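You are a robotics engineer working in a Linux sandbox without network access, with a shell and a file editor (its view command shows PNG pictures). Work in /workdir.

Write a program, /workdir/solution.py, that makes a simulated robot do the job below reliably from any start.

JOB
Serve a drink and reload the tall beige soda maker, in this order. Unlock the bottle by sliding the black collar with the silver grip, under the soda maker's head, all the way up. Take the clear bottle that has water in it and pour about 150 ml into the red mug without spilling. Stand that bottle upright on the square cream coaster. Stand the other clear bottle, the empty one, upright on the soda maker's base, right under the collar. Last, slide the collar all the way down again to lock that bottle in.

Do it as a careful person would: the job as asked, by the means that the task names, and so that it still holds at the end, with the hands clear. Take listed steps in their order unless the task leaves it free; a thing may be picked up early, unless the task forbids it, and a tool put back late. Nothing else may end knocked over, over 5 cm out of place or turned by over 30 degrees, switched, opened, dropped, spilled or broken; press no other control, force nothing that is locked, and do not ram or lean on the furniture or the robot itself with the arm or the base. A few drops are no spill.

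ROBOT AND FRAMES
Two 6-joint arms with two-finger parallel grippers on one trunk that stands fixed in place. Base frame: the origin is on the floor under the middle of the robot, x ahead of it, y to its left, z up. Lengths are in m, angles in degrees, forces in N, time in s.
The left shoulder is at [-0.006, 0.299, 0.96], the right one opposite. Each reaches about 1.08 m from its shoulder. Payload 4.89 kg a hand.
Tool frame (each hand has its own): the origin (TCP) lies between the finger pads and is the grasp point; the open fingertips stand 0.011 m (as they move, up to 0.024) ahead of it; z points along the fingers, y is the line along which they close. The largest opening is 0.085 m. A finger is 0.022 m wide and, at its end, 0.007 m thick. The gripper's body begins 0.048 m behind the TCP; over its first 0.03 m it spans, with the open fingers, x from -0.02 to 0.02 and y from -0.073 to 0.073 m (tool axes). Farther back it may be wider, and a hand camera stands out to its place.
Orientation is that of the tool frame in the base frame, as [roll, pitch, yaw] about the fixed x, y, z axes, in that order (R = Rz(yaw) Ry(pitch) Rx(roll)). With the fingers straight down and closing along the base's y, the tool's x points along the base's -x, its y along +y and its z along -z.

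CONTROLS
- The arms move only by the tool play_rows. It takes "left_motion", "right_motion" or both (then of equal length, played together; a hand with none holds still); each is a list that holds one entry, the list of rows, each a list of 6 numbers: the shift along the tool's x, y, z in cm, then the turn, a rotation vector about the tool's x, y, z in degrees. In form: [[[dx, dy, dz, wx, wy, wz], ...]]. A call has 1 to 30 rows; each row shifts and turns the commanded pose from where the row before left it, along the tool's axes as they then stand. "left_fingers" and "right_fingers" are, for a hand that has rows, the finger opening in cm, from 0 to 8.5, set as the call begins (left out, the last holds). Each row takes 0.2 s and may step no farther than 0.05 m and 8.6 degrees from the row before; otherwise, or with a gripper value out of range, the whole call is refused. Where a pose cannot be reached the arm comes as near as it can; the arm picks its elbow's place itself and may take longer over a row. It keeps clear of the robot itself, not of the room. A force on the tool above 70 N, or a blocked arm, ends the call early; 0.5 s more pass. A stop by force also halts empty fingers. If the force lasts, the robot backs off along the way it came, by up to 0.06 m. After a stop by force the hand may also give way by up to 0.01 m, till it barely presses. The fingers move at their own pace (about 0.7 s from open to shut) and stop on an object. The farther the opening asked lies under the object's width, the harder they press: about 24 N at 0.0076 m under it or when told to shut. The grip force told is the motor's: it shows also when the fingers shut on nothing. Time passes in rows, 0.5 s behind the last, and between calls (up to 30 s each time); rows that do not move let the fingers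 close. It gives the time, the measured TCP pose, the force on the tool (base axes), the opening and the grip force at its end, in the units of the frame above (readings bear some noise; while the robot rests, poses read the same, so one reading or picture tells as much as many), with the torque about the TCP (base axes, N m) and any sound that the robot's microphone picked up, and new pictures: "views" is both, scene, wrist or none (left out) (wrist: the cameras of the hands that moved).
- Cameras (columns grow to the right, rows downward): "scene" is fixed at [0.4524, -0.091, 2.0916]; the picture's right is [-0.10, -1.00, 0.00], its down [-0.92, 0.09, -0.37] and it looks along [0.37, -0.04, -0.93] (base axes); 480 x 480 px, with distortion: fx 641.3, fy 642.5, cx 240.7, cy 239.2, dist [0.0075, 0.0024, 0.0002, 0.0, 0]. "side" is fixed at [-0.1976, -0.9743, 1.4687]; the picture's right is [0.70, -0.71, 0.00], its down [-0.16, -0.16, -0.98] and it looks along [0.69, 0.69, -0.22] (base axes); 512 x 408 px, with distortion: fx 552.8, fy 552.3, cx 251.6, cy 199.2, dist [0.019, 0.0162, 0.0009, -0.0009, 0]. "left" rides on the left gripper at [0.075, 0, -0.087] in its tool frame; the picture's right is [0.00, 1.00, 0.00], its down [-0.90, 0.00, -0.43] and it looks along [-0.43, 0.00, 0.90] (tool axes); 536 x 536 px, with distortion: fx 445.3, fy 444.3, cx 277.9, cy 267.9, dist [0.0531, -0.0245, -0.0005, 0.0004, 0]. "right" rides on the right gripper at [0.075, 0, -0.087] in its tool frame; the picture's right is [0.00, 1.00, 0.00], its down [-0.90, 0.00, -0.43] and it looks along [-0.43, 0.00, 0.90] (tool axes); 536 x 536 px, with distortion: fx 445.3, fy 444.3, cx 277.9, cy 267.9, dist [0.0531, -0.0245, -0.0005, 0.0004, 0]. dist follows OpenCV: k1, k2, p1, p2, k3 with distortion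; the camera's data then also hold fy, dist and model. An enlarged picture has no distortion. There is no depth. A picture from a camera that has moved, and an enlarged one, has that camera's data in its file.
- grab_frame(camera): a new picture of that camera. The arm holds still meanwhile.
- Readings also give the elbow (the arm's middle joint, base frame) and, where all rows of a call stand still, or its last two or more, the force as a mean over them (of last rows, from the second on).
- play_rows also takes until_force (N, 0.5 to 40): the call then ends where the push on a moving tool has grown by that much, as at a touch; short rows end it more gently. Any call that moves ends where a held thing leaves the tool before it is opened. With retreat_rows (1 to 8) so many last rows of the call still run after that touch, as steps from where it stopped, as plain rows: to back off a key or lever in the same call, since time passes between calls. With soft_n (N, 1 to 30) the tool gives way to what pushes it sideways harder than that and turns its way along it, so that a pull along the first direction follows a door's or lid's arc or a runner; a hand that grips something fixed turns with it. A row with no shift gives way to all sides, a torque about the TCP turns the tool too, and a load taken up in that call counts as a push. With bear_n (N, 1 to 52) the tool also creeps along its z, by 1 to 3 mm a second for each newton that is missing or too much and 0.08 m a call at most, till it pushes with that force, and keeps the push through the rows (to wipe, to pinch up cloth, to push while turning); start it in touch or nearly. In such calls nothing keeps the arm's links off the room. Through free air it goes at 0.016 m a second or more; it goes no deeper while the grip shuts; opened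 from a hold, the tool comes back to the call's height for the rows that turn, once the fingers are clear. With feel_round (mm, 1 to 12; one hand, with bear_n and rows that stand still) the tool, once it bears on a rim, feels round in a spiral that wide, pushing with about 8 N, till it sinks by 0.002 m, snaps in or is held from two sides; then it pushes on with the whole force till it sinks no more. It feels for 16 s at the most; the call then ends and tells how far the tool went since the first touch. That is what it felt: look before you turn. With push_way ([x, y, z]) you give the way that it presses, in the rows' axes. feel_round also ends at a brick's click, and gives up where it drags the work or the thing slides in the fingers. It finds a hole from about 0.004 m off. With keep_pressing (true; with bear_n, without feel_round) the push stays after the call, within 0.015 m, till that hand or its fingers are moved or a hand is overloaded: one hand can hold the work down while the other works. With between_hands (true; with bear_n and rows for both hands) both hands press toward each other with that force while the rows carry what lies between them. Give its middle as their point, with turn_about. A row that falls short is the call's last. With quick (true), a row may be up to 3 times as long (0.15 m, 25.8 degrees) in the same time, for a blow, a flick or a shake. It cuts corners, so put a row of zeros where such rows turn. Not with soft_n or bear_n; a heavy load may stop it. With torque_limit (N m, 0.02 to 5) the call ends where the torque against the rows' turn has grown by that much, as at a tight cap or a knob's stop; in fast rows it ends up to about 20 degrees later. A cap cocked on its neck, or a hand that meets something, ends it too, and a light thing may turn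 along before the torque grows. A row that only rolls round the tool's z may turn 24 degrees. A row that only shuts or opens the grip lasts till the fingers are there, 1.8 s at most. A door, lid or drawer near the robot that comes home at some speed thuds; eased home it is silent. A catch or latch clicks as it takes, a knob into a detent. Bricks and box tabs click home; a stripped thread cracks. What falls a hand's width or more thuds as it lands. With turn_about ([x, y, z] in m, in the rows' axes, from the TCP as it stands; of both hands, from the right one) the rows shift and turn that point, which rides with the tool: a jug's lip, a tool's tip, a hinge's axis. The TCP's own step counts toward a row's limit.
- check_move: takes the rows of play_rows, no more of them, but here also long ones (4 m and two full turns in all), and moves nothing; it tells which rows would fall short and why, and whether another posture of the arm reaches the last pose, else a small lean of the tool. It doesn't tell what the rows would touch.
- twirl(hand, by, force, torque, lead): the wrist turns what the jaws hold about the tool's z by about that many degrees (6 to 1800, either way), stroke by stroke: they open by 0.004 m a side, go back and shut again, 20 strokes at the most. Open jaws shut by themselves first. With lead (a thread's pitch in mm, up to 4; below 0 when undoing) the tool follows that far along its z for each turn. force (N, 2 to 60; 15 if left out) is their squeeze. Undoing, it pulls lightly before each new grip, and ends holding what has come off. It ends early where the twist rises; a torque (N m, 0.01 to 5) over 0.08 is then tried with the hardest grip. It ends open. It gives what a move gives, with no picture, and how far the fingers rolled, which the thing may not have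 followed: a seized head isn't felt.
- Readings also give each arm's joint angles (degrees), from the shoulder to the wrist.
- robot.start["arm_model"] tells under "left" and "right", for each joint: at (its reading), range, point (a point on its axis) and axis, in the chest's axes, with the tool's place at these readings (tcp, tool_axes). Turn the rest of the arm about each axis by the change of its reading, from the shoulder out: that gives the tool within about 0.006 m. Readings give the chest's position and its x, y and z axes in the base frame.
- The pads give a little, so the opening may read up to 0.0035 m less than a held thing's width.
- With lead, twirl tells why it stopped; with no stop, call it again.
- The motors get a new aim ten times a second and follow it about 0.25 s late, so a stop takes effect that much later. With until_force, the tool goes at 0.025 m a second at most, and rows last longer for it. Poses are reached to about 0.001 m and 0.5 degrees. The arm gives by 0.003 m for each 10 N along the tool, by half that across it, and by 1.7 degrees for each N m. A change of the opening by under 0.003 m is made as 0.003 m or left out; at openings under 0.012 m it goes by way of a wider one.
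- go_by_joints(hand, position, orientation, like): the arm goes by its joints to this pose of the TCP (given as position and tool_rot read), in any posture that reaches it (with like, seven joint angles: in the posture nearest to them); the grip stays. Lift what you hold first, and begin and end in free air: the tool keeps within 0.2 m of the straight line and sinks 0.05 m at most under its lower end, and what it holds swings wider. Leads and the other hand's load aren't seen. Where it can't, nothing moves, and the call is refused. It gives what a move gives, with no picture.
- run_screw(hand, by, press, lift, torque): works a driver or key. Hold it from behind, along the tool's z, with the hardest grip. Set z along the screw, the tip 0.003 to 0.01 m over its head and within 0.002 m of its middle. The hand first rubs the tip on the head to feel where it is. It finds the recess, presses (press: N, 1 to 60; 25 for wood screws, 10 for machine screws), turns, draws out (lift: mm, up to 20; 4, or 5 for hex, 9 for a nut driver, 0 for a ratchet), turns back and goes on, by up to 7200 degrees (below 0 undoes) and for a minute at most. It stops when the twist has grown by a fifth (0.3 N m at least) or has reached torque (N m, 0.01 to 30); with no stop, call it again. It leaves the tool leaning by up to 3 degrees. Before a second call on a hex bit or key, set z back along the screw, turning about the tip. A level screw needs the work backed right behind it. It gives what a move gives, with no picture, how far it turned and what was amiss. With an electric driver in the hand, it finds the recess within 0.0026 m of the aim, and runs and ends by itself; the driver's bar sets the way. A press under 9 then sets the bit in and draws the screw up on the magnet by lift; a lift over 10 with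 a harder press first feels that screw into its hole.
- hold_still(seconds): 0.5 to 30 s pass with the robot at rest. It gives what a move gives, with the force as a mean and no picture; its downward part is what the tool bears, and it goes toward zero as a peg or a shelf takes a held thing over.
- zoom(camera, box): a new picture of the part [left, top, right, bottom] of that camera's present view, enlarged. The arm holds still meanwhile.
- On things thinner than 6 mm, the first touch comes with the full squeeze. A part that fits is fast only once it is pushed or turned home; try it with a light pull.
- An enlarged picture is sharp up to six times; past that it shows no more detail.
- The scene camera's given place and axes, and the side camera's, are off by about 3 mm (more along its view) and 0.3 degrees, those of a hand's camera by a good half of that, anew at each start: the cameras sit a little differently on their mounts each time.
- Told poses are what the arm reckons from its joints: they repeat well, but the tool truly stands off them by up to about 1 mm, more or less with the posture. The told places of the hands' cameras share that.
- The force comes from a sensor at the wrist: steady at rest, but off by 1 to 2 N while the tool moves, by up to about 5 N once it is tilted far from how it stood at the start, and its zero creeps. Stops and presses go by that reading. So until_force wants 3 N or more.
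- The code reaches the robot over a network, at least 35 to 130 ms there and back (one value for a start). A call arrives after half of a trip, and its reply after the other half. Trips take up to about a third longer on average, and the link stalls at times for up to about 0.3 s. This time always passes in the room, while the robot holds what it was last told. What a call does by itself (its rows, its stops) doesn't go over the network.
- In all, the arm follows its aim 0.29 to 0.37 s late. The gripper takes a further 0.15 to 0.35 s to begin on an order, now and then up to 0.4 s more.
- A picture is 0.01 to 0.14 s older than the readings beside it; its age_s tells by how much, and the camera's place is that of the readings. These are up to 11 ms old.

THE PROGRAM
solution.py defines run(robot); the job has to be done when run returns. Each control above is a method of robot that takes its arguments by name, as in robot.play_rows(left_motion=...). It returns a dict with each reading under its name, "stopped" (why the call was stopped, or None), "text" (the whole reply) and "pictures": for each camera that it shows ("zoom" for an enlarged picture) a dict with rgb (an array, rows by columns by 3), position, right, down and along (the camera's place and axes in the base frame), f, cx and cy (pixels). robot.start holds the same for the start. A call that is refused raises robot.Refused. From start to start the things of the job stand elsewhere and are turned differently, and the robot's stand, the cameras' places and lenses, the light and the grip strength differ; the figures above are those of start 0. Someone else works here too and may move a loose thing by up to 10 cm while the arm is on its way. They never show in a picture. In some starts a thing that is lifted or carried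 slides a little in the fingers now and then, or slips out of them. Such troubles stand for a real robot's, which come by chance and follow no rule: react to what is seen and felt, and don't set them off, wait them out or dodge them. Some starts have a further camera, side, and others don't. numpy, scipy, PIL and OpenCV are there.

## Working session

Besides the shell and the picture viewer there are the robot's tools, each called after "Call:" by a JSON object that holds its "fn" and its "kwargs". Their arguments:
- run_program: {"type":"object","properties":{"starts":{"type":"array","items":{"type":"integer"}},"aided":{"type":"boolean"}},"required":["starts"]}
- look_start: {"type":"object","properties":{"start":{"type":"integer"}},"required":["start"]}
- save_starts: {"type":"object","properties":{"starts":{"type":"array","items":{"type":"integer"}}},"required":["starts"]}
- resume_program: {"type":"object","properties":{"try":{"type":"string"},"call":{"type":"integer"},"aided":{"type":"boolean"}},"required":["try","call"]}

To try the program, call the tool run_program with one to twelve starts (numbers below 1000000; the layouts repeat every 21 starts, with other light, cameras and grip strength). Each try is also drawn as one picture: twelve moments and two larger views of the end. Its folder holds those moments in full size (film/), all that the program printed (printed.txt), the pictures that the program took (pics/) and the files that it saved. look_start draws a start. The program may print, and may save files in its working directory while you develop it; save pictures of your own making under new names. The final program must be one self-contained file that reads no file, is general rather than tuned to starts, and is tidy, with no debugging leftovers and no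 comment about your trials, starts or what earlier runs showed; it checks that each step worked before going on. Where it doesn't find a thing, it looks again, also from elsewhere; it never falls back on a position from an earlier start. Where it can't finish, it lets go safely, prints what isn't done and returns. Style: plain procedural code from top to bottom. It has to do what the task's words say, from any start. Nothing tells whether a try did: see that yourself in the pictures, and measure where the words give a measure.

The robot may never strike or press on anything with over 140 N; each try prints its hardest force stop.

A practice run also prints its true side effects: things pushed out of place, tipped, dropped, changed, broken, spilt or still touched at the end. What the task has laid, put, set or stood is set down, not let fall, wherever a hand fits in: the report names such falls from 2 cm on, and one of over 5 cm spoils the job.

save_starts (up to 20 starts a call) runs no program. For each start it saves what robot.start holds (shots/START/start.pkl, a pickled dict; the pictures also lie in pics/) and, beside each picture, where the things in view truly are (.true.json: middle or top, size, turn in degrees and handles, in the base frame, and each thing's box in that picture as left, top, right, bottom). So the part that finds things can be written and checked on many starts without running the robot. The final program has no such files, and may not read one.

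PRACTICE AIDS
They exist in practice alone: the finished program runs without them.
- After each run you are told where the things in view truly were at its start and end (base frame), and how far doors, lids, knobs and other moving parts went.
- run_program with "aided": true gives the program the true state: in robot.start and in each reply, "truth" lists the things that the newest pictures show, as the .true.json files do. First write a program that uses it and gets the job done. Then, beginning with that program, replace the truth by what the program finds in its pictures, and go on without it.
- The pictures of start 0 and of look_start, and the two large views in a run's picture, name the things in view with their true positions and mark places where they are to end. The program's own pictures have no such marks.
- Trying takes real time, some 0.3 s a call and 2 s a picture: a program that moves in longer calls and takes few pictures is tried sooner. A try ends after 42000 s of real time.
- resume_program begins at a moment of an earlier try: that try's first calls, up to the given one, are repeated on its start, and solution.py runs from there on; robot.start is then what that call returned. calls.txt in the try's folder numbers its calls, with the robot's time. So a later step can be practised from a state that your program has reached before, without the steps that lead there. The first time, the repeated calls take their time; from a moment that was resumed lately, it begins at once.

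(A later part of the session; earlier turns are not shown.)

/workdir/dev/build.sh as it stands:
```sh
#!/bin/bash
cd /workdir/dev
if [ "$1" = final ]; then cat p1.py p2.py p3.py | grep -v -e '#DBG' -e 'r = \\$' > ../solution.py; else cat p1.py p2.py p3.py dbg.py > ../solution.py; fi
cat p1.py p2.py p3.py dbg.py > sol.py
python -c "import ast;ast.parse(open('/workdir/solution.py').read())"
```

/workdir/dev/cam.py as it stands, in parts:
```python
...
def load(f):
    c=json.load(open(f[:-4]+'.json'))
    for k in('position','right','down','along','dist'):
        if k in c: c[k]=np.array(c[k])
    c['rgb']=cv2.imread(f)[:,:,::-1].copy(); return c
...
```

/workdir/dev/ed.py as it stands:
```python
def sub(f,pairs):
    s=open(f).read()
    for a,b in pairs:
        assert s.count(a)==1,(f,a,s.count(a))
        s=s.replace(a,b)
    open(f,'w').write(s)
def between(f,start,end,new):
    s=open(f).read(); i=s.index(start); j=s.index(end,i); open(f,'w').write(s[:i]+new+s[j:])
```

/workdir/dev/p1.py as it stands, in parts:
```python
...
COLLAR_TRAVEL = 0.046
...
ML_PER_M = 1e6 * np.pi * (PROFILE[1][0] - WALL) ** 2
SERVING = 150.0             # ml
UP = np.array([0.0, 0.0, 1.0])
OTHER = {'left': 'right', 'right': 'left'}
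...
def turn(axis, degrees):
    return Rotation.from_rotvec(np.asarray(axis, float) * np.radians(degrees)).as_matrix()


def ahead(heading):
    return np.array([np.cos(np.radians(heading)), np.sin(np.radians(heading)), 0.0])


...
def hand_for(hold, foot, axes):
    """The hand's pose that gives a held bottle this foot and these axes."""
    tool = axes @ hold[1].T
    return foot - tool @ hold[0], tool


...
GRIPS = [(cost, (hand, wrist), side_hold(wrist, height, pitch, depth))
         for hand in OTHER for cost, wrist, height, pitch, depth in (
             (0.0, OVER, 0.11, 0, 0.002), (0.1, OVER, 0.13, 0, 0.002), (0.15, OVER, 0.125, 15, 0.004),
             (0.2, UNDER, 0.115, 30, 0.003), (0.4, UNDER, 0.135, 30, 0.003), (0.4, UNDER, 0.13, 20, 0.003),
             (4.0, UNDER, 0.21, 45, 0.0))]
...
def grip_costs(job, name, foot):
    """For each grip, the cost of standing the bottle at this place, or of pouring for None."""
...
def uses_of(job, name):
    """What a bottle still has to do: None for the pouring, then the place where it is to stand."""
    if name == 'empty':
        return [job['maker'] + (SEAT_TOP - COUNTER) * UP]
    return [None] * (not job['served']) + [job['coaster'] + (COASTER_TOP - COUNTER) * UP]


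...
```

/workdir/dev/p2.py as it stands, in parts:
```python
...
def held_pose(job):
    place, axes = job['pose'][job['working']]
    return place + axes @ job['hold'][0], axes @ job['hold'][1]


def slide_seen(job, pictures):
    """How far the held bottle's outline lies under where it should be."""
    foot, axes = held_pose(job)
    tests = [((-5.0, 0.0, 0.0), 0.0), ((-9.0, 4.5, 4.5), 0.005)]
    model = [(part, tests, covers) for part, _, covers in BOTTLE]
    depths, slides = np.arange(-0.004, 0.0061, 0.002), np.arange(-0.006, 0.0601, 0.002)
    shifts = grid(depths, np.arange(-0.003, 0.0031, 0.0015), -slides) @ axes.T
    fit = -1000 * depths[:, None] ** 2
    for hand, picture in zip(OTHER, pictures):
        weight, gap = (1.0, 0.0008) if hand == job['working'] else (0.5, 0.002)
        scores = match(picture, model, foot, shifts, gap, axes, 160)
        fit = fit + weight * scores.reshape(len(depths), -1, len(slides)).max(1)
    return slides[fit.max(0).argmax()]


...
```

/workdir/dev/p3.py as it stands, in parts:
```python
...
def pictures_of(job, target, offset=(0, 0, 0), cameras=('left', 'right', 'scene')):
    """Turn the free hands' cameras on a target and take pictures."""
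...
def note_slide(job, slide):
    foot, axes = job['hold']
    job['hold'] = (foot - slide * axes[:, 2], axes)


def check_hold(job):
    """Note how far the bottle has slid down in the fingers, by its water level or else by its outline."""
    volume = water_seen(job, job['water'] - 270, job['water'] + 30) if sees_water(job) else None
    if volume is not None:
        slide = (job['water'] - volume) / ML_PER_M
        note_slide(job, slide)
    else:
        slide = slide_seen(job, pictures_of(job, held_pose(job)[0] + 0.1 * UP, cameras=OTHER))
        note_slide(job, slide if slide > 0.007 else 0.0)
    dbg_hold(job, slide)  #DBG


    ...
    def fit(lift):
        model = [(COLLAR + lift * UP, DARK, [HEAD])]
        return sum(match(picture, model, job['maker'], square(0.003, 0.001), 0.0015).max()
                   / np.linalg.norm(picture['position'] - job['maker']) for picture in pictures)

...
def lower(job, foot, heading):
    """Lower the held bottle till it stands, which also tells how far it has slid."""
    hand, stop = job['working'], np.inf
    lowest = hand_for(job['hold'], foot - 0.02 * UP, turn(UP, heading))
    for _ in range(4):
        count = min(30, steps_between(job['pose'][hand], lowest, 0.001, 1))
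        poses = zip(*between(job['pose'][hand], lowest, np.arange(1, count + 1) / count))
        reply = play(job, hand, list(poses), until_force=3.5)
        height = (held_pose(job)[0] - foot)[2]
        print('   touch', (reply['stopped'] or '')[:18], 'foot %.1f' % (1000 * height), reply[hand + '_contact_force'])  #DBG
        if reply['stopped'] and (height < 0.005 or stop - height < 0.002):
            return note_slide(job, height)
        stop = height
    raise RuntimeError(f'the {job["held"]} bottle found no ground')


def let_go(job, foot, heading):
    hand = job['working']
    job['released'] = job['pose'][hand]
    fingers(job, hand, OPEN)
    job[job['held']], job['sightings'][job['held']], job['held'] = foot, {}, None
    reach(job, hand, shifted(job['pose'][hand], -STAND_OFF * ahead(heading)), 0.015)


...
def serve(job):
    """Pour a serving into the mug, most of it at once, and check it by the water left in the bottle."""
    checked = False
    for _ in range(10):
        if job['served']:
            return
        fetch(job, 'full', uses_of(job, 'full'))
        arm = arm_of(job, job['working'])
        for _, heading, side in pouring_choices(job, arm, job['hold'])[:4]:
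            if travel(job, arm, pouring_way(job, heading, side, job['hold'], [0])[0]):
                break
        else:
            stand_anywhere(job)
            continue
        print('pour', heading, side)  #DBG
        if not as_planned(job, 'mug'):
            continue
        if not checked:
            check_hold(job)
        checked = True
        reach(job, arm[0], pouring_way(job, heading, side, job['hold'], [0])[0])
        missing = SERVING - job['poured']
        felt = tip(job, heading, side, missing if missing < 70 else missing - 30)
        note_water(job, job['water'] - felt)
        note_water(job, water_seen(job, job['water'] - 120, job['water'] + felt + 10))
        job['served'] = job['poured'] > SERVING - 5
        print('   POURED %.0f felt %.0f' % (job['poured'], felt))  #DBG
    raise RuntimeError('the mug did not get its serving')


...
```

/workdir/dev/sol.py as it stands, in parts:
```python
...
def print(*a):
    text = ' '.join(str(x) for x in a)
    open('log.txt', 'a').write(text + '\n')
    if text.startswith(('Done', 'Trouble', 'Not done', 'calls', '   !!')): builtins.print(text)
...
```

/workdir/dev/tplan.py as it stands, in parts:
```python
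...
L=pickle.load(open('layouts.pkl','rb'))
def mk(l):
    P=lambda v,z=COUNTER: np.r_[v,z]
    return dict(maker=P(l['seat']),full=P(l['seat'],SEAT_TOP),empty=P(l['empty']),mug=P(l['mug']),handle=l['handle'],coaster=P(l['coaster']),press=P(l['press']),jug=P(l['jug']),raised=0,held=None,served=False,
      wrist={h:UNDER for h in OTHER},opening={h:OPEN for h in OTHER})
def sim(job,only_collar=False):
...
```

```bash
cd /workdir/dev; python - <<'E'
from ed import *
sub('p2.py',[('''    """How far the held bottle's outline lies under where it should be."""''','''    """How far the held bottle's outline lies under where it should be, if that shows clearly."""'''),
("depths, slides = np.arange(-0.004, 0.0061, 0.002), np.arange(-0.006, 0.0601, 0.002)","depths, slides = np.arange(-0.004, 0.0061, 0.002), np.arange(-0.004, 0.0601, 0.002)"),
("    return slides[fit.max(0).argmax()]\n","""    fit = fit.max(0)
    return slides[fit.argmax()] if fit.max() > max(0.12, fit[slides < 0.005].max() + 0.06) else 0.0
""")])
sub('p3.py',[("""        slide = (job['water'] - volume) / ML_PER_M
        note_slide(job, slide)
    else:
        slide = slide_seen(job, pictures_of(job, held_pose(job)[0] + 0.1 * UP, cameras=OTHER))
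        note_slide(job, slide if slide > 0.007 else 0.0)
""","""        slide = (job['water'] - volume) / ML_PER_M
    else:
        slide = slide_seen(job, pictures_of(job, held_pose(job)[0] + 0.1 * UP, cameras=OTHER))
    note_slide(job, slide)
"""),
("""    lowest = hand_for(job['hold'], foot - 0.02 * UP, turn(UP, heading))
""","""    unslid = job['hold'] if job['grip'] is None else GRIPS[job['grip']][2]
    lowest = hand_for(unslid, foot - 0.02 * UP, turn(UP, heading))
"""),
("(height < 0.005 or stop - height < 0.002)","(abs(height) < 0.005 or stop - height < 0.002)"),
("""    job[job['held']], job['sightings'][job['held']], job['held'] = foot, {}, None
""","""    job['sightings'][job['held']] = {'set down': (foot[:2], np.eye(2) / 0.003 ** 2)}
    job[job['held']], job['held'] = foot, None
"""),
("job['poured'] > SERVING - 5","job['poured'] > SERVING - 10"),
])
E
./build.sh; grep -n -B3 -A12 "foot -7.3" ../runs/024_start327/log.txt | cut -c1-140 | head -30; grep -h "NOT FOUND" ../runs/024*/log.txt | cut -c1-90
```

```text
69-stand empty maker 7.5
70-   maker   #178 score 1.38 [0.75 0.00 0.48] n 6 [0.99 0.02] 
71-   hold #181 slide -6.0 height 123 w 0.078
72:   touch stopped in row 25  foot -7.3 [-0.6, -2.3, 2.4]
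73-   empty   #189 score 1.02 [0.50 0.42 -0.04] n 3 [0.992 0.02 ] 
74-   neck offset [1.1 0.1 0. ] true None
75-collar ('right', 1) 15 0 90
76-   maker   #202 score 2.17 [0.68 0.66 0.69] n 7 [0.989 0.02 ] 
77-   collar z 46.0 F 2.8 [-0.9, -4.0] 0.01 other [-0.6, 5.4, -1.2]
78-   collar z 5.9 F 13.8 [0.8, -1.6] 0.01 other [-0.6, 5.5, -1.4]
79-   collar z 1.9 F 12.6 [-1.0, -2.1] 0.01 other [-0.5, 5.6, -1.5]
80-   collar z 0.4 F 16.4 [0.7, -1.6] 0.01 other [-0.5, 5.7, -1.5]
81-   collar z 0.2 F 23.4 [1.5, -1.6] 0.01 other [-0.7, 5.7, -1.6]
82-   collar z 0.6 F 7.2 [-1.2, -4.3] 0.01 other [-0.6, 5.4, -1.3]
83-   collar z 0.7 F 4.0 [-0.5, -3.6] 0.01 other [-0.6, 5.7, -1.4]
84-   collar z 0.8 F 0.7 [-3.2, -4.7] 0.01 other [-0.8, 5.8, -1.4]
   NOT FOUND mug     #64 score 0.47 [0.00 0.00 0.32] [ 0.759 -0.322  0.9  ] None
   NOT FOUND mug     #90 score 0.46 [0.00 0.00 0.31] [ 0.759 -0.322  0.9  ] None
   NOT FOUND mug     #66 score 0.55 [0.00 0.00 0.40] [ 0.785 -0.02   0.9  ] None
   NOT FOUND mug     #89 score 0.54 [0.00 0.00 0.39] [ 0.785 -0.02   0.9  ] None
   NOT FOUND jug     #5 score 0.07 [0.00 0.07 -0.00] [ 0.69 -0.54  0.9 ] None
   NOT FOUND jug     #10 score 0.30 [-0.05 0.35 0.00] [ 0.765 -0.62   0.9  ] None
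   NOT FOUND mug     #92 score 0.36 [0.12 0.00 0.09] [ 0.812 -0.247  0.9  ] None
   NOT FOUND mug     #120 score 0.40 [0.39 0.00 -0.00] [ 0.787 -0.192  0.9  ] None
   NOT FOUND coaster #142 score 0.39 [0.01 0.24 0.13] [0.83  0.144 0.9  ] None
```

```bash
cd /workdir/dev; cat > tsyn.py <<'E'
from tplan import *
keys=['seat','empty','mug','coaster','press','jug']
Ls=[L[s] for s in range(21)]
mins={(a,b):min(np.linalg.norm(np.array(l[a])-l[b]) for l in Ls) for a in keys for b in keys if a<b}
if sys.argv[1]=='info':
    print({k:round(v,3) for k,v in mins.items()})
    for l in Ls: print(*[ '%s %s'%(k[:2],np.round(l[k],2)) for k in keys])
    sys.exit()
rng=np.random.default_rng(int(sys.argv[1]));out=[]
for i in range(int(sys.argv[2])):
    while True:
        l=dict(Ls[rng.integers(21)])
        for k in('empty','mug','coaster'):
            o=Ls[rng.integers(21)]
            l[k]=np.array(o[k])+rng.uniform(-.025,.025,2)
            if k=='empty': l[k][1]+=l['seat'][1]-o['seat'][1]
        l['handle']=rng.uniform(0,360)
        h=l['mug']+0.06*ahead(l['handle'])[:2]
        if all(np.linalg.norm(np.array(l[a])-l[b])>=v for (a,b),v in mins.items()) and min(l[k][0] for k in('mug','coaster'))>0.66 and min(np.linalg.norm(h-l[k]) for k in('coaster','empty'))>0.085: break
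    t=time.time();o=sim(mk(l));out.append((l,o))
    print(i,'FAIL' in o,'NOSTEADY' in o,o if 'FAIL' in o else '',*(['%s %s'%(k[:2],np.round(l[k],2)) for k in keys] if 'FAIL' in o else []),flush=True)
    pickle.dump(out,open('syn%s.pkl'%sys.argv[1],'wb'))
E
python tsyn.py info; (timeout 540 python tsyn.py 1 40 > a.txt 2>&1 & timeout 540 python tsyn.py 2 40 > b.txt 2>&1; wait); cat a.txt b.txt | wc -l; grep -h True a.txt b.txt | cut -c1-420
```

```text
{('empty', 'seat'): np.float64(0.125), ('empty', 'mug'): np.float64(0.121), ('empty', 'press'): np.float64(0.129), ('empty', 'jug'): np.float64(0.411), ('mug', 'seat'): np.float64(0.234), ('mug', 'press'): np.float64(0.196), ('coaster', 'seat'): np.float64(0.145), ('coaster', 'empty'): np.float64(0.148), ('coaster', 'mug'): np.float64(0.134), ('coaster', 'press'): np.float64(0.253), ('coaster', 'jug'): np.float64(0.456), ('press', 'seat'): np.float64(0.253), ('jug', 'seat'): np.float64(0.632), ('jug', 'mug'): np.float64(0.149), ('jug', 'press'): np.float64(0.315)}
se [ 0.98 -0.02] em [ 1.03 -0.16] mu [ 0.78 -0.31] co [0.96 0.12] pr [ 1.   -0.29] ju [ 0.76 -0.62]
se [0.92 0.07] em [ 0.8  -0.08] mu [ 0.72 -0.37] co [0.7  0.07] pr [ 1.   -0.24] ju [ 0.71 -0.52]
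se [0.94 0.02] em [ 0.97 -0.12] mu [ 0.7  -0.07] co [0.75 0.09] pr [ 0.99 -0.3 ] ju [ 0.72 -0.62]
se [1.03 0.07] em [ 0.9  -0.04] mu [ 0.8  -0.26] co [0.72 0.13] pr [ 1.   -0.24] ju [ 0.82 -0.54]
se [0.98 0.09] em [ 1.03 -0.03] mu [ 0.75 -0.26] co [0.81 0.1 ] pr [ 1.  -0.3] ju [ 0.77 -0.51]
se [0.94 0.07] em [ 0.9  -0.07] mu [ 0.75 -0.32] co [0.66 0.13] pr [ 1.   -0.24] ju [ 0.72 -0.52]
se [0.98 0.1 ] em [ 0.93 -0.11] mu [ 0.78 -0.02] co [0.7  0.14] pr [ 1.  -0.3] ju [ 0.72 -0.62]
se [0.98 0.01] em [ 0.86 -0.06] mu [ 0.7  -0.08] co [0.78 0.09] pr [ 1.   -0.24] ju [ 0.77 -0.58]
se [0.94 0.02] em [ 0.9  -0.15] mu [ 0.72 -0.32] co [0.74 0.07] pr [ 1.  -0.3] ju [ 0.72 -0.57]
se [ 0.98 -0.03] em [ 0.86 -0.13] mu [ 0.74 -0.15] co [0.78 0.12] pr [ 1.   -0.31] ju [ 0.78 -0.64]
se [0.98 0.07] em [ 1.03 -0.05] mu [ 0.79 -0.34] co [0.76 0.18] pr [ 1.  -0.2] ju [ 0.76 -0.52]
se [0.98 0.15] em [ 1.03 -0.02] mu [ 0.81 -0.06] co [0.7 0.1] pr [ 1.   -0.19] ju [ 0.76 -0.44]
se [0.99 0.02] em [ 0.86 -0.06] mu [ 0.81 -0.25] co [0.72 0.14] pr [ 1.06 -0.3 ] ju [ 0.77 -0.58]
se [0.98 0.1 ] em [ 0.91 -0.11] mu [ 0.75 -0.28] co [0.82 0.14] pr [ 1.   -0.25] ju [ 0.77 -0.5 ]
se [0.98 0.16] em [0.85 0.06] mu [ 0.69 -0.19] co [0.7  0.07] pr [ 1.  -0.2] ju [ 0.77 -0.44]
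se [0.98 0.15] em [ 0.92 -0.03] mu [0.72 0.02] co [0.7  0.15] pr [ 1.  -0.2] ju [ 0.77 -0.45]
se [0.94 0.02] em [ 0.94 -0.14] mu [ 0.68 -0.2 ] co [ 0.75 -0.08] pr [ 0.99 -0.3 ] ju [ 0.72 -0.62]
se [0.93 0.07] em [ 0.82 -0.06] mu [ 0.8  -0.18] co [0.77 0.09] pr [ 1.   -0.25] ju [ 0.72 -0.62]
se [0.92 0.07] em [ 0.96 -0.1 ] mu [ 0.66 -0.26] co [ 0.81 -0.08] pr [ 1.   -0.24] ju [ 0.7  -0.52]
se [0.98 0.01] em [ 0.98 -0.12] mu [ 0.81 -0.29] co [0.84 0.07] pr [ 1.   -0.24] ju [ 0.72 -0.62]
se [0.93 0.02] em [ 0.86 -0.11] mu [ 0.75 -0.43] co [ 0.68 -0.09] pr [ 1.  -0.3] ju [ 0.72 -0.57]
71
31 True False  col rO0/0/90 1.2[1] st -75/42/+0.05 0.6[2] | f lO G0 0 0.6[1] pour -7/1 0.5[1] set 0 0.3[1][1] FAIL empty se [0.94 0.02] em [ 1.04 -0.08] mu [ 0.74 -0.26] co [0.78 0.1 ] pr [ 0.99 -0.3 ] ju [ 0.72 -0.62]
8 True False  col rO15/0/-90 1.3[1] st -60/42/+0.05 0.6[2] | f lO G0 -15 0.7[1] pour -67/-1 0.5[2] set 0 0.3[2][1] FAIL empty se [0.98 0.01] em [ 0.9  -0.13] mu [ 0.7  -0.34] co [0.8  0.08] pr [ 1.   -0.24] ju [ 0.77 -0.58]
19 True False  col rO15/0/90 1.3[1] st -60/42/+0.05 0.5[2] | f lO G0 0 0.6[1] pour -15/1 0.5[1] set 0 0.3[1][1] FAIL empty se [0.93 0.07] em [ 1.02 -0.03] mu [ 0.76 -0.27] co [0.71 0.12] pr [ 1.   -0.25] ju [ 0.72 -0.62]
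```

```bash
cd /workdir/dev; cat > t43.py <<'E'
from tplan import *
np.set_printoptions(precision=1,suppress=True,linewidth=200)
for l,o in pickle.load(open('syn1.pkl','rb'))+pickle.load(open('syn2.pkl','rb')):
    if 'FAIL' not in o: continue
    job=mk(l);job['raised']=COLLAR_TRAVEL
    print({k:np.round(1000*np.array(v)) for k,v in l.items()})
    print(' take before',grip_costs(job,'empty',job['empty']))
    job['full']=uses_of(job,'full')[-1]
    print(' take after ',grip_costs(job,'empty',job['empty']))
    print(' set        ',grip_costs(job,'empty',uses_of(job,'empty')[0]))
E
python t43.py
```

```text
{'seat': array([935.,  20.]), 'empty': array([1043.,  -75.]), 'mug': array([ 736., -257.]), 'handle': np.float64(188819.0), 'coaster': array([776., 102.]), 'press': array([ 990., -295.]), 'jug': array([ 720., -620.])}
 take before [inf inf inf inf inf inf inf inf inf inf inf inf inf inf]
 take after  [inf inf inf inf inf inf inf inf inf inf inf inf inf inf]
 set         [inf inf inf 4.6 4.  inf inf 0.8 0.8 1.7 0.9 1.1 2.2 inf]
{'seat': array([985.,  12.]), 'empty': array([ 902., -134.]), 'mug': array([ 698., -342.]), 'handle': np.float64(54266.0), 'coaster': array([800.,  81.]), 'press': array([1000., -245.]), 'jug': array([ 770., -585.])}
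 take before [inf inf inf inf inf inf inf inf inf inf inf inf inf inf]
 take after  [inf inf inf inf inf inf inf inf inf inf inf inf inf inf]
 set         [inf inf inf 2.3 2.5 2.3 inf 0.9 1.  inf 0.8 1.1 1.3 inf]
{'seat': array([929.,  70.]), 'empty': array([1019.,  -25.]), 'mug': array([ 761., -272.]), 'handle': np.float64(193244.0), 'coaster': array([712., 122.]), 'press': array([1000., -250.]), 'jug': array([ 720., -620.])}
 take before [inf inf inf inf inf inf inf inf inf inf inf inf inf inf]
 take after  [inf inf inf inf inf inf inf inf inf inf inf inf inf inf]
 set         [1.6 1.6 3.  1.5 1.6 1.5 inf 0.8 0.8 inf 0.8 1.  1.1 inf]
```

```bash
cd /workdir/dev; ./build.sh final; cd ..; wc solution.py; grep -n -i -e dbg -e "print(" -e "open(" -e truth -e "start [0-9]" solution.py; awk 'length>118' solution.py; python - <<'E'
import ast,collections
src=open('/workdir/solution.py').read();t=ast.parse(src)
loads=collections.Counter(n.id for n in ast.walk(t) if isinstance(n,ast.Name) and isinstance(n.ctx,ast.Load))
for n in t.body:
    names=[n.name] if isinstance(n,ast.FunctionDef) else [x.id for a in n.targets for x in ast.walk(a) if isinstance(x,ast.Name)] if isinstance(n,ast.Assign) else [a.asname or a.name for a in n.names] if isinstance(n,(ast.Import,ast.ImportFrom)) else []
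    for k in names:
        if not loads[k]: print('unused',k)
    if isinstance(n,ast.FunctionDef):
        l={x.id for x in ast.walk(n) if isinstance(x,ast.Name) and isinstance(x.ctx,ast.Load)}
        s={x.id for x in ast.walk(n) if isinstance(x,ast.Name) and isinstance(x.ctx,ast.Store)}|{a.arg for a in n.args.args}
        if s-l-{'_'}: print(n.name,s-l-{'_'})
import builtins
defined={n.name for n in ast.walk(t) if isinstance(n,ast.FunctionDef)}|{x.id for x in ast.walk(t) if isinstance(x,ast.Name) and isinstance(x.ctx,ast.Store)}|{a.arg for a in ast.walk(t) if isinstance(a,ast.arg)}|set(dir(builtins))|{a.asname or a.name for n in t.body if isinstance(n,(ast.Import,ast.ImportFrom)) for a in n.names}
print('undefined',set(loads)-defined)
E
sed -n '/^def tip/,/^def serve/p' solution.py
```

```text
 1344  7631 60124 solution.py
1314:        print(f'Trouble: {trouble}.')
1342:            print('Not done: ' + '; '.join(step[0] for step in steps[number:]) + '.')
1344:    print(f'Done: about {job["poured"]:.0f} ml served, and the soda maker is reloaded.')
unused run
undefined {'trouble'}
def tip(job, heading, side, wanted):
    """Tip the bottle till about so much has run out, as felt by its weight, and right it again; that amount.

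    Water only runs well while some of it, the lag, stands above the lip.
    """
    hand = job['working']

    def tilt_through(tilts):
        reply = play(job, hand, pouring_way(job, heading, side, job['hold'], tilts))
        if reply['stopped']:
            raise RuntimeError(f'the pouring was {reply["stopped"]}')

    def weigh():
        reply = command(job, 'hold_still', seconds=0.5)
        return reply['t'], -force_up(reply, hand) / 0.00981

    brink = tilt_that_keeps(job['water']) - 4
    tilt = min(tilt_that_keeps(job['water'] - wanted - job['lag']), 96)
    righting = brink * (1 - np.sin(np.linspace(0, np.pi / 2, 25)[1:]) ** 1.5)
    tilt_through(brink * (1 - np.cos(np.linspace(0, np.pi, 25)[1:])) / 2)
    if mug_has_moved(job):
        tilt_through(righting)
        return 0.0
    tilt_through(np.linspace(brink, tilt, int((tilt - brink) / 1.5) + 2)[1:])
    log = [weigh()]
    for _ in range(9):
        log.append(weigh())
        first, rate = ((a[1] - b[1]) / (b[0] - a[0]) for a, b in (log[:2], log[-2:]))
        missing = wanted - (1.7 * first + log[0][1] - log[-1][1] + 0.8 * rate)
        if missing < max(0.8 * rate, 2):
            time.sleep(float(np.clip(missing / max(rate, 2), 0, 1)))
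            break
    else:
        job['lag'] += min(missing, 30)
    tilt_through(np.r_[np.linspace(tilt, brink, 6)[1:], righting])
    return wanted - missing


def serve(job):
```

Call:
{"fn": "run_program", "kwargs": {"starts": [328,420,421,422,424,430,432,433,435,436,437,438]}}

```text
start 328: the program ran to its end; ended at 298 s after 165 calls; force stops 0; side effects: none; picture: runs/025_start328/film.png
truly, at the start (base frame, m): bottle collar middle [0.968, 0.105, 1.159], slid to 0.046 (shut 0.0, open 0.046); soda bottle middle [0.985, 0.105, 1.031], turned 0.0 degrees; mug middle [0.757, -0.296, 0.942], turned -66.0 degrees; transfer coaster middle [0.816, 0.142, 0.902], turned 52.0 degrees; soda bottle middle [0.906, -0.107, 1.011], turned 71.0 degrees; soda maker seat top [0.985, 0.105, 0.921], turned -90.0 degrees
truly, at the end (base frame, m): bottle collar middle [0.968, 0.105, 1.159], slid to 0.046 (shut 0.0, open 0.046); soda bottle middle [0.816, 0.141, 1.016], turned -1.0 degrees; mug middle [0.757, -0.296, 0.942], turned -66.0 degrees; transfer coaster middle [0.816, 0.142, 0.902], turned 52.0 degrees; soda bottle middle [0.988, 0.106, 1.031], turned 128.0 degrees; soda maker seat top [0.985, 0.105, 0.921], turned -90.0 degrees
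truly, parts that move: bottle collar slides from 0 (shut) to 46 (open) mm: 46 at the start, -0 to 46 on the way, 46 at the end; soda maker gas key slides from 0 (shut) to 8 (open) mm: -0 at the start, -0 to -0 on the way, -0 at the end; citrus press lever turns from 0 (shut) to 60 (open) degrees: -0 at the start, -0 to -0 on the way, -0 at the end; coffee mill crank turns from 0 (shut) to 360 (open) degrees: -0 at the start, -0 to -0 on the way, -0 at the end; baking counter first fourth drawer slides from 0 (shut) to 432 (open) mm: 0 at the start, 0 to 0 on the way, 0 at the end
Done: about 147 ml served, and the soda maker is reloaded.

start 420: the program ran to its end; ended at 391 s after 209 calls; force stops 0; side effects: none; picture: runs/025_start420/film.png
truly, at the start (base frame, m): bottle collar middle [0.968, -0.024, 1.159], slid to 0.046 (shut 0.0, open 0.046); soda bottle middle [0.985, -0.024, 1.031], turned 0.0 degrees; mug middle [0.797, -0.325, 0.942], turned -32.0 degrees; transfer coaster middle [0.96, 0.119, 0.902], turned 42.0 degrees; soda bottle middle [1.035, -0.158, 1.011], turned -170.0 degrees; soda maker seat top [0.985, -0.024, 0.921], turned -90.0 degrees
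truly, at the end (base frame, m): bottle collar middle [0.968, -0.024, 1.159], slid to 0.046 (shut 0.0, open 0.046); soda bottle middle [0.958, 0.119, 1.016], turned 35.0 degrees; mug middle [0.797, -0.325, 0.942], turned -32.0 degrees; transfer coaster middle [0.96, 0.119, 0.902], turned 42.0 degrees; soda bottle middle [0.986, -0.024, 1.031], turned -139.0 degrees; soda maker seat top [0.985, -0.024, 0.921], turned -90.0 degrees
truly, parts that move: bottle collar slides from 0 (shut) to 46 (open) mm: 46 at the start, -0 to 46 on the way, 46 at the end; citrus press lever turns from 0 (shut) to 60 (open) degrees: -0 at the start, -0 to -0 on the way, -0 at the end; soda maker gas key slides from 0 (shut) to 8 (open) mm: -0 at the start, -0 to -0 on the way, -0 at the end; baking counter first fourth drawer slides from 0 (shut) to 432 (open) mm: 0 at the start, 0 to 0 on the way, 0 at the end; coffee mill crank turns from 0 (shut) to 360 (open) degrees: -0 at the start, -0 to -0 on the way, -0 at the end; baking counter first third drawer slides from 0 (shut) to 432 (open) mm: 0 at the start, 0 to 0 on the way, 0 at the end; milk frother key slides from 0 (shut) to 3 (open) mm: -0 at the start, -0 to -0 on the way, -0 at the end
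Done: about 150 ml served, and the soda maker is reloaded.

start 421: the program ran to its end; ended at 310 s after 167 calls; force stops 0; side effects: none; picture: runs/025_start421/film.png
truly, at the start (base frame, m): bottle collar middle [0.908, 0.07, 1.159], slid to 0.046 (shut 0.0, open 0.046); soda bottle middle [0.925, 0.07, 1.031], turned 0.0 degrees; mug middle [0.717, -0.392, 0.942], turned -91.0 degrees; transfer coaster middle [0.704, 0.066, 0.902], turned -62.0 degrees; soda bottle middle [0.796, -0.081, 1.011], turned -129.0 degrees; soda maker seat top [0.925, 0.07, 0.921], turned -90.0 degrees
truly, at the end (base frame, m): bottle collar middle [0.908, 0.069, 1.159], slid to 0.046 (shut 0.0, open 0.046); soda bottle middle [0.705, 0.067, 1.016], turned 16.0 degrees; mug middle [0.717, -0.392, 0.942], turned -91.0 degrees; transfer coaster middle [0.704, 0.066, 0.902], turned -62.0 degrees; soda bottle middle [0.926, 0.068, 1.031], turned -106.0 degrees; soda maker seat top [0.925, 0.07, 0.921], turned -90.0 degrees
truly, parts that move: bottle collar slides from 0 (shut) to 46 (open) mm: 46 at the start, -0 to 46 on the way, 46 at the end; soda maker gas key slides from 0 (shut) to 8 (open) mm: -0 at the start, -0 to -0 on the way, -0 at the end; citrus press lever turns from 0 (shut) to 60 (open) degrees: -0 at the start, -0 to -0 on the way, -0 at the end; baking counter first fourth drawer slides from 0 (shut) to 432 (open) mm: 0 at the start, 0 to 0 on the way, 0 at the end; coffee mill crank turns from 0 (shut) to 360 (open) degrees: -0 at the start, -0 to -0 on the way, -0 at the end; baking counter first third drawer slides from 0 (shut) to 432 (open) mm: 0 at the start, 0 to 0 on the way, 0 at the end; milk frother key slides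 from 0 (shut) to 3 (open) mm: -0 at the start, -0 to -0 on the way, -0 at the end
Done: about 135 ml served, and the soda maker is reloaded.

start 422: the program ran to its end; ended at 309 s after 173 calls; force stops 0; side effects: none; picture: runs/025_start422/film.png
truly, at the start (base frame, m): bottle collar middle [0.918, 0.02, 1.159], slid to 0.046 (shut 0.0, open 0.046); soda bottle middle [0.935, 0.02, 1.031], turned 0.0 degrees; mug middle [0.704, -0.091, 0.942], turned -67.0 degrees; transfer coaster middle [0.751, 0.087, 0.902], turned 156.0 degrees; soda bottle middle [0.974, -0.117, 1.011], turned -66.0 degrees; soda maker seat top [0.935, 0.02, 0.921], turned -90.0 degrees
truly, at the end (base frame, m): bottle collar middle [0.918, 0.02, 1.159], slid to 0.046 (shut 0.0, open 0.046); soda bottle middle [0.752, 0.085, 1.016], turned 14.0 degrees; mug middle [0.704, -0.091, 0.942], turned -67.0 degrees; transfer coaster middle [0.751, 0.087, 0.902], turned 156.0 degrees; soda bottle middle [0.933, 0.019, 1.031], turned -59.0 degrees; soda maker seat top [0.935, 0.02, 0.921], turned -90.0 degrees
truly, parts that move: bottle collar slides from 0 (shut) to 46 (open) mm: 46 at the start, -0 to 46 on the way, 46 at the end; soda maker gas key slides from 0 (shut) to 8 (open) mm: -0 at the start, -0 to -0 on the way, -0 at the end; citrus press lever turns from 0 (shut) to 60 (open) degrees: -0 at the start, -0 to -0 on the way, -0 at the end; baking counter first fourth drawer slides from 0 (shut) to 432 (open) mm: 0 at the start, 0 to 0 on the way, 0 at the end; coffee mill crank turns from 0 (shut) to 360 (open) degrees: -0 at the start, -0 to -0 on the way, -0 at the end; baking counter first third drawer slides from 0 (shut) to 432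 (open) mm: 0 at the start, 0 to 0 on the way, 0 at the end
Done: about 150 ml served, and the soda maker is reloaded.

start 424: the program ran to its end; ended at 317 s after 178 calls; force stops 0; side effects: none; picture: runs/025_start424/film.png
truly, at the start (base frame, m): bottle collar middle [0.968, 0.091, 1.159], slid to 0.046 (shut 0.0, open 0.046); soda bottle middle [0.985, 0.091, 1.031], turned 0.0 degrees; mug middle [0.765, -0.267, 0.942], turned -16.0 degrees; transfer coaster middle [0.807, 0.102, 0.902], turned -160.0 degrees; soda bottle middle [1.026, -0.031, 1.011], turned 169.0 degrees; soda maker seat top [0.985, 0.091, 0.921], turned -90.0 degrees
truly, at the end (base frame, m): bottle collar middle [0.968, 0.091, 1.159], slid to 0.046 (shut 0.0, open 0.046); soda bottle middle [0.806, 0.099, 1.016], turned 13.0 degrees; mug middle [0.765, -0.267, 0.942], turned -16.0 degrees; transfer coaster middle [0.807, 0.102, 0.902], turned -159.0 degrees; soda bottle middle [0.984, 0.091, 1.031], turned -154.0 degrees; soda maker seat top [0.985, 0.091, 0.921], turned -90.0 degrees
truly, parts that move: bottle collar slides from 0 (shut) to 46 (open) mm: 46 at the start, -0 to 46 on the way, 46 at the end; soda maker gas key slides from 0 (shut) to 8 (open) mm: -0 at the start, -0 to -0 on the way, -0 at the end; coffee mill crank turns from 0 (shut) to 360 (open) degrees: -0 at the start, -0 to -0 on the way, -0 at the end; citrus press lever turns from 0 (shut) to 60 (open) degrees: -0 at the start, -0 to -0 on the way, -0 at the end; baking counter first fourth drawer slides from 0 (shut) to 432 (open) mm: 0 at the start, 0 to 0 on the way, 0 at the end; baking counter first third drawer slides from 0 (shut) to 432 (open) mm: 0 at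 the start, 0 to 0 on the way, 0 at the end
Done: about 148 ml served, and the soda maker is reloaded.

start 430: the program ran to its end; ended at 394 s after 217 calls; force stops 0; side effects: none; picture: runs/025_start430/film.png
truly, at the start (base frame, m): bottle collar middle [0.968, 0.074, 1.159], slid to 0.046 (shut 0.0, open 0.046); soda bottle middle [0.985, 0.074, 1.031], turned 0.0 degrees; mug middle [0.787, -0.359, 0.942], turned -91.0 degrees; transfer coaster middle [0.759, 0.175, 0.902], turned 115.0 degrees; soda bottle middle [1.028, -0.046, 1.011], turned -2.0 degrees; soda maker seat top [0.985, 0.074, 0.921], turned -90.0 degrees
truly, at the end (base frame, m): bottle collar middle [0.968, 0.074, 1.159], slid to 0.046 (shut 0.0, open 0.046); soda bottle middle [0.763, 0.174, 1.016], turned 8.0 degrees; mug middle [0.787, -0.359, 0.942], turned -91.0 degrees; transfer coaster middle [0.759, 0.175, 0.902], turned 116.0 degrees; soda bottle middle [0.983, 0.074, 1.031], turned 16.0 degrees; soda maker seat top [0.985, 0.074, 0.921], turned -90.0 degrees
truly, parts that move: bottle collar slides from 0 (shut) to 46 (open) mm: 46 at the start, -0 to 46 on the way, 46 at the end; soda maker gas key slides from 0 (shut) to 8 (open) mm: -0 at the start, -0 to -0 on the way, -0 at the end; citrus press lever turns from 0 (shut) to 60 (open) degrees: -0 at the start, -0 to -0 on the way, -0 at the end; baking counter first fourth drawer slides from 0 (shut) to 432 (open) mm: 0 at the start, 0 to 0 on the way, 0 at the end; coffee mill crank turns from 0 (shut) to 360 (open) degrees: -0 at the start, -0 to -0 on the way, -0 at the end; baking counter first third drawer slides from 0 (shut) to 432 (open) mm: 0 at the start, 0 to 0 on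 the way, 0 at the end; milk frother key slides from 0 (shut) to 3 (open) mm: -0 at the start, -0 to -0 on the way, -0 at the end
Done: about 155 ml served, and the soda maker is reloaded.

start 432: the program ran to its end; ended at 498 s after 265 calls; force stops 0; side effects: none; picture: runs/025_start432/film.png
truly, at the start (base frame, m): bottle collar middle [0.971, 0.02, 1.159], slid to 0.046 (shut 0.0, open 0.046); soda bottle middle [0.988, 0.02, 1.031], turned 0.0 degrees; mug middle [0.79, -0.261, 0.942], turned -153.0 degrees; transfer coaster middle [0.717, 0.144, 0.902], turned -169.0 degrees; soda bottle middle [0.855, -0.056, 1.011], turned 78.0 degrees; soda maker seat top [0.988, 0.02, 0.921], turned -90.0 degrees
truly, at the end (base frame, m): bottle collar middle [0.971, 0.02, 1.159], slid to 0.046 (shut 0.0, open 0.046); soda bottle middle [0.718, 0.143, 1.016], turned 43.0 degrees; mug middle [0.79, -0.261, 0.942], turned -153.0 degrees; transfer coaster middle [0.717, 0.144, 0.902], turned -169.0 degrees; soda bottle middle [0.992, 0.021, 1.031], turned 83.0 degrees; soda maker seat top [0.988, 0.02, 0.921], turned -90.0 degrees
truly, parts that move: bottle collar slides from 0 (shut) to 46 (open) mm: 46 at the start, -0 to 46 on the way, 46 at the end; soda maker gas key slides from 0 (shut) to 8 (open) mm: -0 at the start, -0 to -0 on the way, -0 at the end; citrus press lever turns from 0 (shut) to 60 (open) degrees: -0 at the start, -0 to -0 on the way, -0 at the end; baking counter first fourth drawer slides from 0 (shut) to 432 (open) mm: 0 at the start, 0 to 0 on the way, 0 at the end; coffee mill crank turns from 0 (shut) to 360 (open) degrees: -0 at the start, -0 to -0 on the way, -0 at the end; baking counter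 first third drawer slides from 0 (shut) to 432 (open) mm: 0 at the start, 0 to 0 on the way, 0 at the end
Trouble: the right hand was stopped in row 3 (right hand): the force on the tool changed by as much as was asked; the commanded pose now lies on the row's line, as far along as the tool got.
Trouble: the right hand was stopped in row 11 (right hand): the force on the tool changed by as much as was asked; the commanded pose now lies on the row's line, as far along as the tool got.
Done: about 145 ml served, and the soda maker is reloaded.

start 433: the program ran to its end; ended at 312 s after 173 calls; force stops 0; side effects: none; picture: runs/025_start433/film.png
truly, at the start (base frame, m): bottle collar middle [0.968, 0.105, 1.159], slid to 0.046 (shut 0.0, open 0.046); soda bottle middle [0.985, 0.105, 1.031], turned 0.0 degrees; mug middle [0.757, -0.296, 0.942], turned -66.0 degrees; transfer coaster middle [0.816, 0.142, 0.902], turned 52.0 degrees; soda bottle middle [0.906, -0.107, 1.011], turned 71.0 degrees; soda maker seat top [0.985, 0.105, 0.921], turned -90.0 degrees
truly, at the end (base frame, m): bottle collar middle [0.968, 0.105, 1.159], slid to 0.046 (shut 0.0, open 0.046); soda bottle middle [0.821, 0.14, 1.016], turned 0.0 degrees; mug middle [0.757, -0.296, 0.942], turned -66.0 degrees; transfer coaster middle [0.816, 0.142, 0.902], turned 52.0 degrees; soda bottle middle [0.985, 0.103, 1.031], turned 131.0 degrees; soda maker seat top [0.985, 0.105, 0.921], turned -90.0 degrees
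truly, parts that move: bottle collar slides from 0 (shut) to 46 (open) mm: 46 at the start, -0 to 46 on the way, 46 at the end; soda maker gas key slides from 0 (shut) to 8 (open) mm: -0 at the start, -0 to -0 on the way, -0 at the end; coffee mill crank turns from 0 (shut) to 360 (open) degrees: -0 at the start, -0 to -0 on the way, -0 at the end; citrus press lever turns from 0 (shut) to 60 (open) degrees: -0 at the start, -0 to -0 on the way, -0 at the end; baking counter first fourth drawer slides from 0 (shut) to 432 (open) mm: 0 at the start, 0 to 0 on the way, 0 at the end; baking counter first third drawer slides from 0 (shut) to 432 (open) mm: 0 at the start, 0 to 0 on the way, 0 at the end
Done: about 150 ml served, and the soda maker is reloaded.

start 435: the program ran to its end; ended at 412 s after 220 calls; force stops 0; side effects: none; picture: runs/025_start435/film.png
truly, at the start (base frame, m): bottle collar middle [0.968, 0.151, 1.159], slid to 0.046 (shut 0.0, open 0.046); soda bottle middle [0.985, 0.151, 1.031], turned 0.0 degrees; mug middle [0.699, 0.017, 0.942], turned -172.0 degrees; transfer coaster middle [0.705, 0.153, 0.902], turned -122.0 degrees; soda bottle middle [0.922, -0.03, 1.011], turned 106.0 degrees; soda maker seat top [0.985, 0.151, 0.921], turned -90.0 degrees
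truly, at the end (base frame, m): bottle collar middle [0.969, 0.151, 1.159], slid to 0.046 (shut 0.0, open 0.046); soda bottle middle [0.713, 0.151, 1.016], turned 0.0 degrees; mug middle [0.699, 0.017, 0.942], turned -172.0 degrees; transfer coaster middle [0.705, 0.153, 0.902], turned -122.0 degrees; soda bottle middle [0.986, 0.153, 1.031], turned 43.0 degrees; soda maker seat top [0.985, 0.151, 0.921], turned -90.0 degrees
truly, parts that move: bottle collar slides from 0 (shut) to 46 (open) mm: 46 at the start, -0 to 46 on the way, 46 at the end; soda maker gas key slides from 0 (shut) to 8 (open) mm: -0 at the start, -0 to -0 on the way, -0 at the end; citrus press lever turns from 0 (shut) to 60 (open) degrees: -0 at the start, -0 to -0 on the way, -0 at the end; baking counter first fourth drawer slides from 0 (shut) to 432 (open) mm: 0 at the start, 0 to 0 on the way, 0 at the end; coffee mill crank turns from 0 (shut) to 360 (open) degrees: -0 at the start, -0 to -0 on the way, -0 at the end; baking counter first third drawer slides from 0 (shut) to 432 (open) mm: 0 at the start, 0 to 0 on the way, 0 at the end; milk frother key slides from 0 (shut) to 3 (open) mm: -0 at the start, -0 to -0 on the way, -0 at the end
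Done: about 175 ml served, and the soda maker is reloaded.

start 436: the program ran to its end; ended at 324 s after 175 calls; force stops 0; side effects: none; picture: runs/025_start436/film.png
truly, at the start (base frame, m): bottle collar middle [0.925, 0.02, 1.159], slid to 0.046 (shut 0.0, open 0.046); soda bottle middle [0.942, 0.02, 1.031], turned 0.0 degrees; mug middle [0.689, -0.223, 0.942], turned -69.0 degrees; transfer coaster middle [0.749, -0.078, 0.902], turned 16.0 degrees; soda bottle middle [0.94, -0.136, 1.011], turned -55.0 degrees; soda maker seat top [0.942, 0.02, 0.921], turned -90.0 degrees
truly, at the end (base frame, m): bottle collar middle [0.925, 0.02, 1.159], slid to 0.046 (shut 0.0, open 0.046); soda bottle middle [0.753, -0.078, 1.016], turned -23.0 degrees; mug middle [0.689, -0.223, 0.942], turned -69.0 degrees; transfer coaster middle [0.749, -0.078, 0.902], turned 16.0 degrees; soda bottle middle [0.943, 0.021, 1.031], turned -19.0 degrees; soda maker seat top [0.942, 0.02, 0.921], turned -90.0 degrees
truly, parts that move: bottle collar slides from 0 (shut) to 46 (open) mm: 46 at the start, -0 to 46 on the way, 46 at the end; soda maker gas key slides from 0 (shut) to 8 (open) mm: -0 at the start, -0 to -0 on the way, -0 at the end; citrus press lever turns from 0 (shut) to 60 (open) degrees: -0 at the start, -0 to -0 on the way, -0 at the end; baking counter first fourth drawer slides from 0 (shut) to 432 (open) mm: 0 at the start, 0 to 0 on the way, 0 at the end; coffee mill crank turns from 0 (shut) to 360 (open) degrees: -0 at the start, -0 to -0 on the way, -0 at the end; baking counter first third drawer slides from 0 (shut) to 432 (open) mm: 0 at the start, 0 to 0 on the way, 0 at the end
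Done: about 156 ml served, and the soda maker is reloaded.

start 437: the program ran to its end; ended at 336 s after 183 calls; force stops 0; side effects: none; picture: runs/025_start437/film.png
truly, at the start (base frame, m): bottle collar middle [0.912, 0.07, 1.159], slid to 0.046 (shut 0.0, open 0.046); soda bottle middle [0.929, 0.07, 1.031], turned 0.0 degrees; mug middle [0.789, -0.201, 0.942], turned -106.0 degrees; transfer coaster middle [0.774, 0.087, 0.902], turned -142.0 degrees; soda bottle middle [0.823, -0.064, 1.011], turned -76.0 degrees; soda maker seat top [0.929, 0.07, 0.921], turned -90.0 degrees
truly, at the end (base frame, m): bottle collar middle [0.912, 0.07, 1.159], slid to 0.046 (shut 0.0, open 0.046); soda bottle middle [0.773, 0.087, 1.016], turned 12.0 degrees; mug middle [0.789, -0.201, 0.942], turned -106.0 degrees; transfer coaster middle [0.774, 0.087, 0.902], turned -142.0 degrees; soda bottle middle [0.931, 0.07, 1.031], turned -31.0 degrees; soda maker seat top [0.929, 0.07, 0.921], turned -90.0 degrees
truly, parts that move: bottle collar slides from 0 (shut) to 46 (open) mm: 46 at the start, -0 to 46 on the way, 46 at the end; soda maker gas key slides from 0 (shut) to 8 (open) mm: -0 at the start, -0 to -0 on the way, -0 at the end; citrus press lever turns from 0 (shut) to 60 (open) degrees: -0 at the start, -0 to -0 on the way, -0 at the end; baking counter first fourth drawer slides from 0 (shut) to 432 (open) mm: 0 at the start, 0 to 0 on the way, 0 at the end; coffee mill crank turns from 0 (shut) to 360 (open) degrees: -0 at the start, -0 to -0 on the way, -0 at the end; baking counter first third drawer slides from 0 (shut) to 432 (open) mm: 0 at the start, 0 to 0 on the way, 0 at the end
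Done: about 150 ml served, and the soda maker is reloaded.

start 438: the program ran to its end; ended at 366 s after 202 calls; force stops 0; side effects: none; picture: runs/025_start438/film.png
truly, at the start (base frame, m): bottle collar middle [0.901, 0.07, 1.159], slid to 0.046 (shut 0.0, open 0.046); soda bottle middle [0.918, 0.07, 1.031], turned 0.0 degrees; mug middle [0.679, -0.258, 0.942], turned 7.0 degrees; transfer coaster middle [0.806, -0.082, 0.902], turned -123.0 degrees; soda bottle middle [0.964, -0.1, 1.011], turned -174.0 degrees; soda maker seat top [0.918, 0.07, 0.921], turned -90.0 degrees
truly, at the end (base frame, m): bottle collar middle [0.901, 0.07, 1.159], slid to 0.046 (shut 0.0, open 0.046); soda bottle middle [0.81, -0.082, 1.016], turned 0.0 degrees; mug middle [0.679, -0.258, 0.942], turned 7.0 degrees; transfer coaster middle [0.806, -0.082, 0.902], turned -123.0 degrees; soda bottle middle [0.915, 0.07, 1.031], turned 134.0 degrees; soda maker seat top [0.918, 0.07, 0.921], turned -90.0 degrees
truly, parts that move: bottle collar slides from 0 (shut) to 46 (open) mm: 46 at the start, -0 to 46 on the way, 46 at the end; soda maker gas key slides from 0 (shut) to 8 (open) mm: -0 at the start, -0 to -0 on the way, -0 at the end; citrus press lever turns from 0 (shut) to 60 (open) degrees: -0 at the start, -0 to -0 on the way, -0 at the end; baking counter first fourth drawer slides from 0 (shut) to 432 (open) mm: 0 at the start, 0 to 0 on the way, 0 at the end; coffee mill crank turns from 0 (shut) to 360 (open) degrees: -0 at the start, -0 to -0 on the way, -0 at the end; baking counter first third drawer slides from 0 (shut) to 432 (open) mm: 0 at the start, 0 to 0 on the way, 0 at the end; milk frother key slides from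 0 (shut) to 3 (open) mm: -0 at the start, -0 to -0 on the way, -0 at the end
Done: about 156 ml served, and the soda maker is reloaded.
```

```bash
cd /workdir; cp solution.py dev/final_v1.py; ls runs/025_start432; grep -v grab_frame runs/025_start432/calls.txt | sed -n '95,150p' | tr '\n' ';' | cut -c1-2500
```

```text
calls.txt
film
film.png
pics
printed.txt
solution.py
148 298.5 s play_rows;150 301.4 s play_rows;151 304.1 s play_rows;152 305.7 s play_rows;156 309.2 s play_rows;160 311.9 s play_rows;161 314.8 s play_rows;163 316.6 s play_rows;164 318.7 s play_rows;165 322.6 s play_rows;167 325.0 s play_rows;168 327.8 s play_rows;169 329.4 s play_rows;173 336.1 s play_rows;174 341.4 s go_by_joints;175 346.2 s play_rows;176 348.3 s play_rows;180 350.9 s play_rows;181 355.2 s play_rows;182 357.7 s play_rows;183 360.1 s play_rows;184 362.3 s play_rows;187 365.6 s play_rows;188 367.4 s play_rows;192 370.0 s play_rows;195 373.2 s play_rows;196 378.3 s play_rows;197 379.9 s hold_still;198 381.3 s play_rows;199 383.3 s play_rows;200 386.1 s play_rows;204 391.9 s play_rows;205 393.2 s play_rows;206 394.4 s play_rows;207 400.4 s play_rows;211 402.9 s play_rows;212 407.1 s play_rows;213 409.6 s play_rows;214 412.2 s play_rows;215 417.5 s play_rows;218 419.1 s play_rows;219 420.6 s play_rows;223 423.2 s play_rows;226 424.7 s play_rows;227 429.8 s play_rows;228 434.6 s play_rows;229 436.4 s play_rows;230 439.2 s play_rows;234 446.0 s play_rows;235 447.6 s play_rows;236 449.9 s play_rows;239 450.2 s zoom;240 450.4 s zoom;241 455.5 s go_by_joints;242 460.3 s play_rows;246 464.1 s play_rows;
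```

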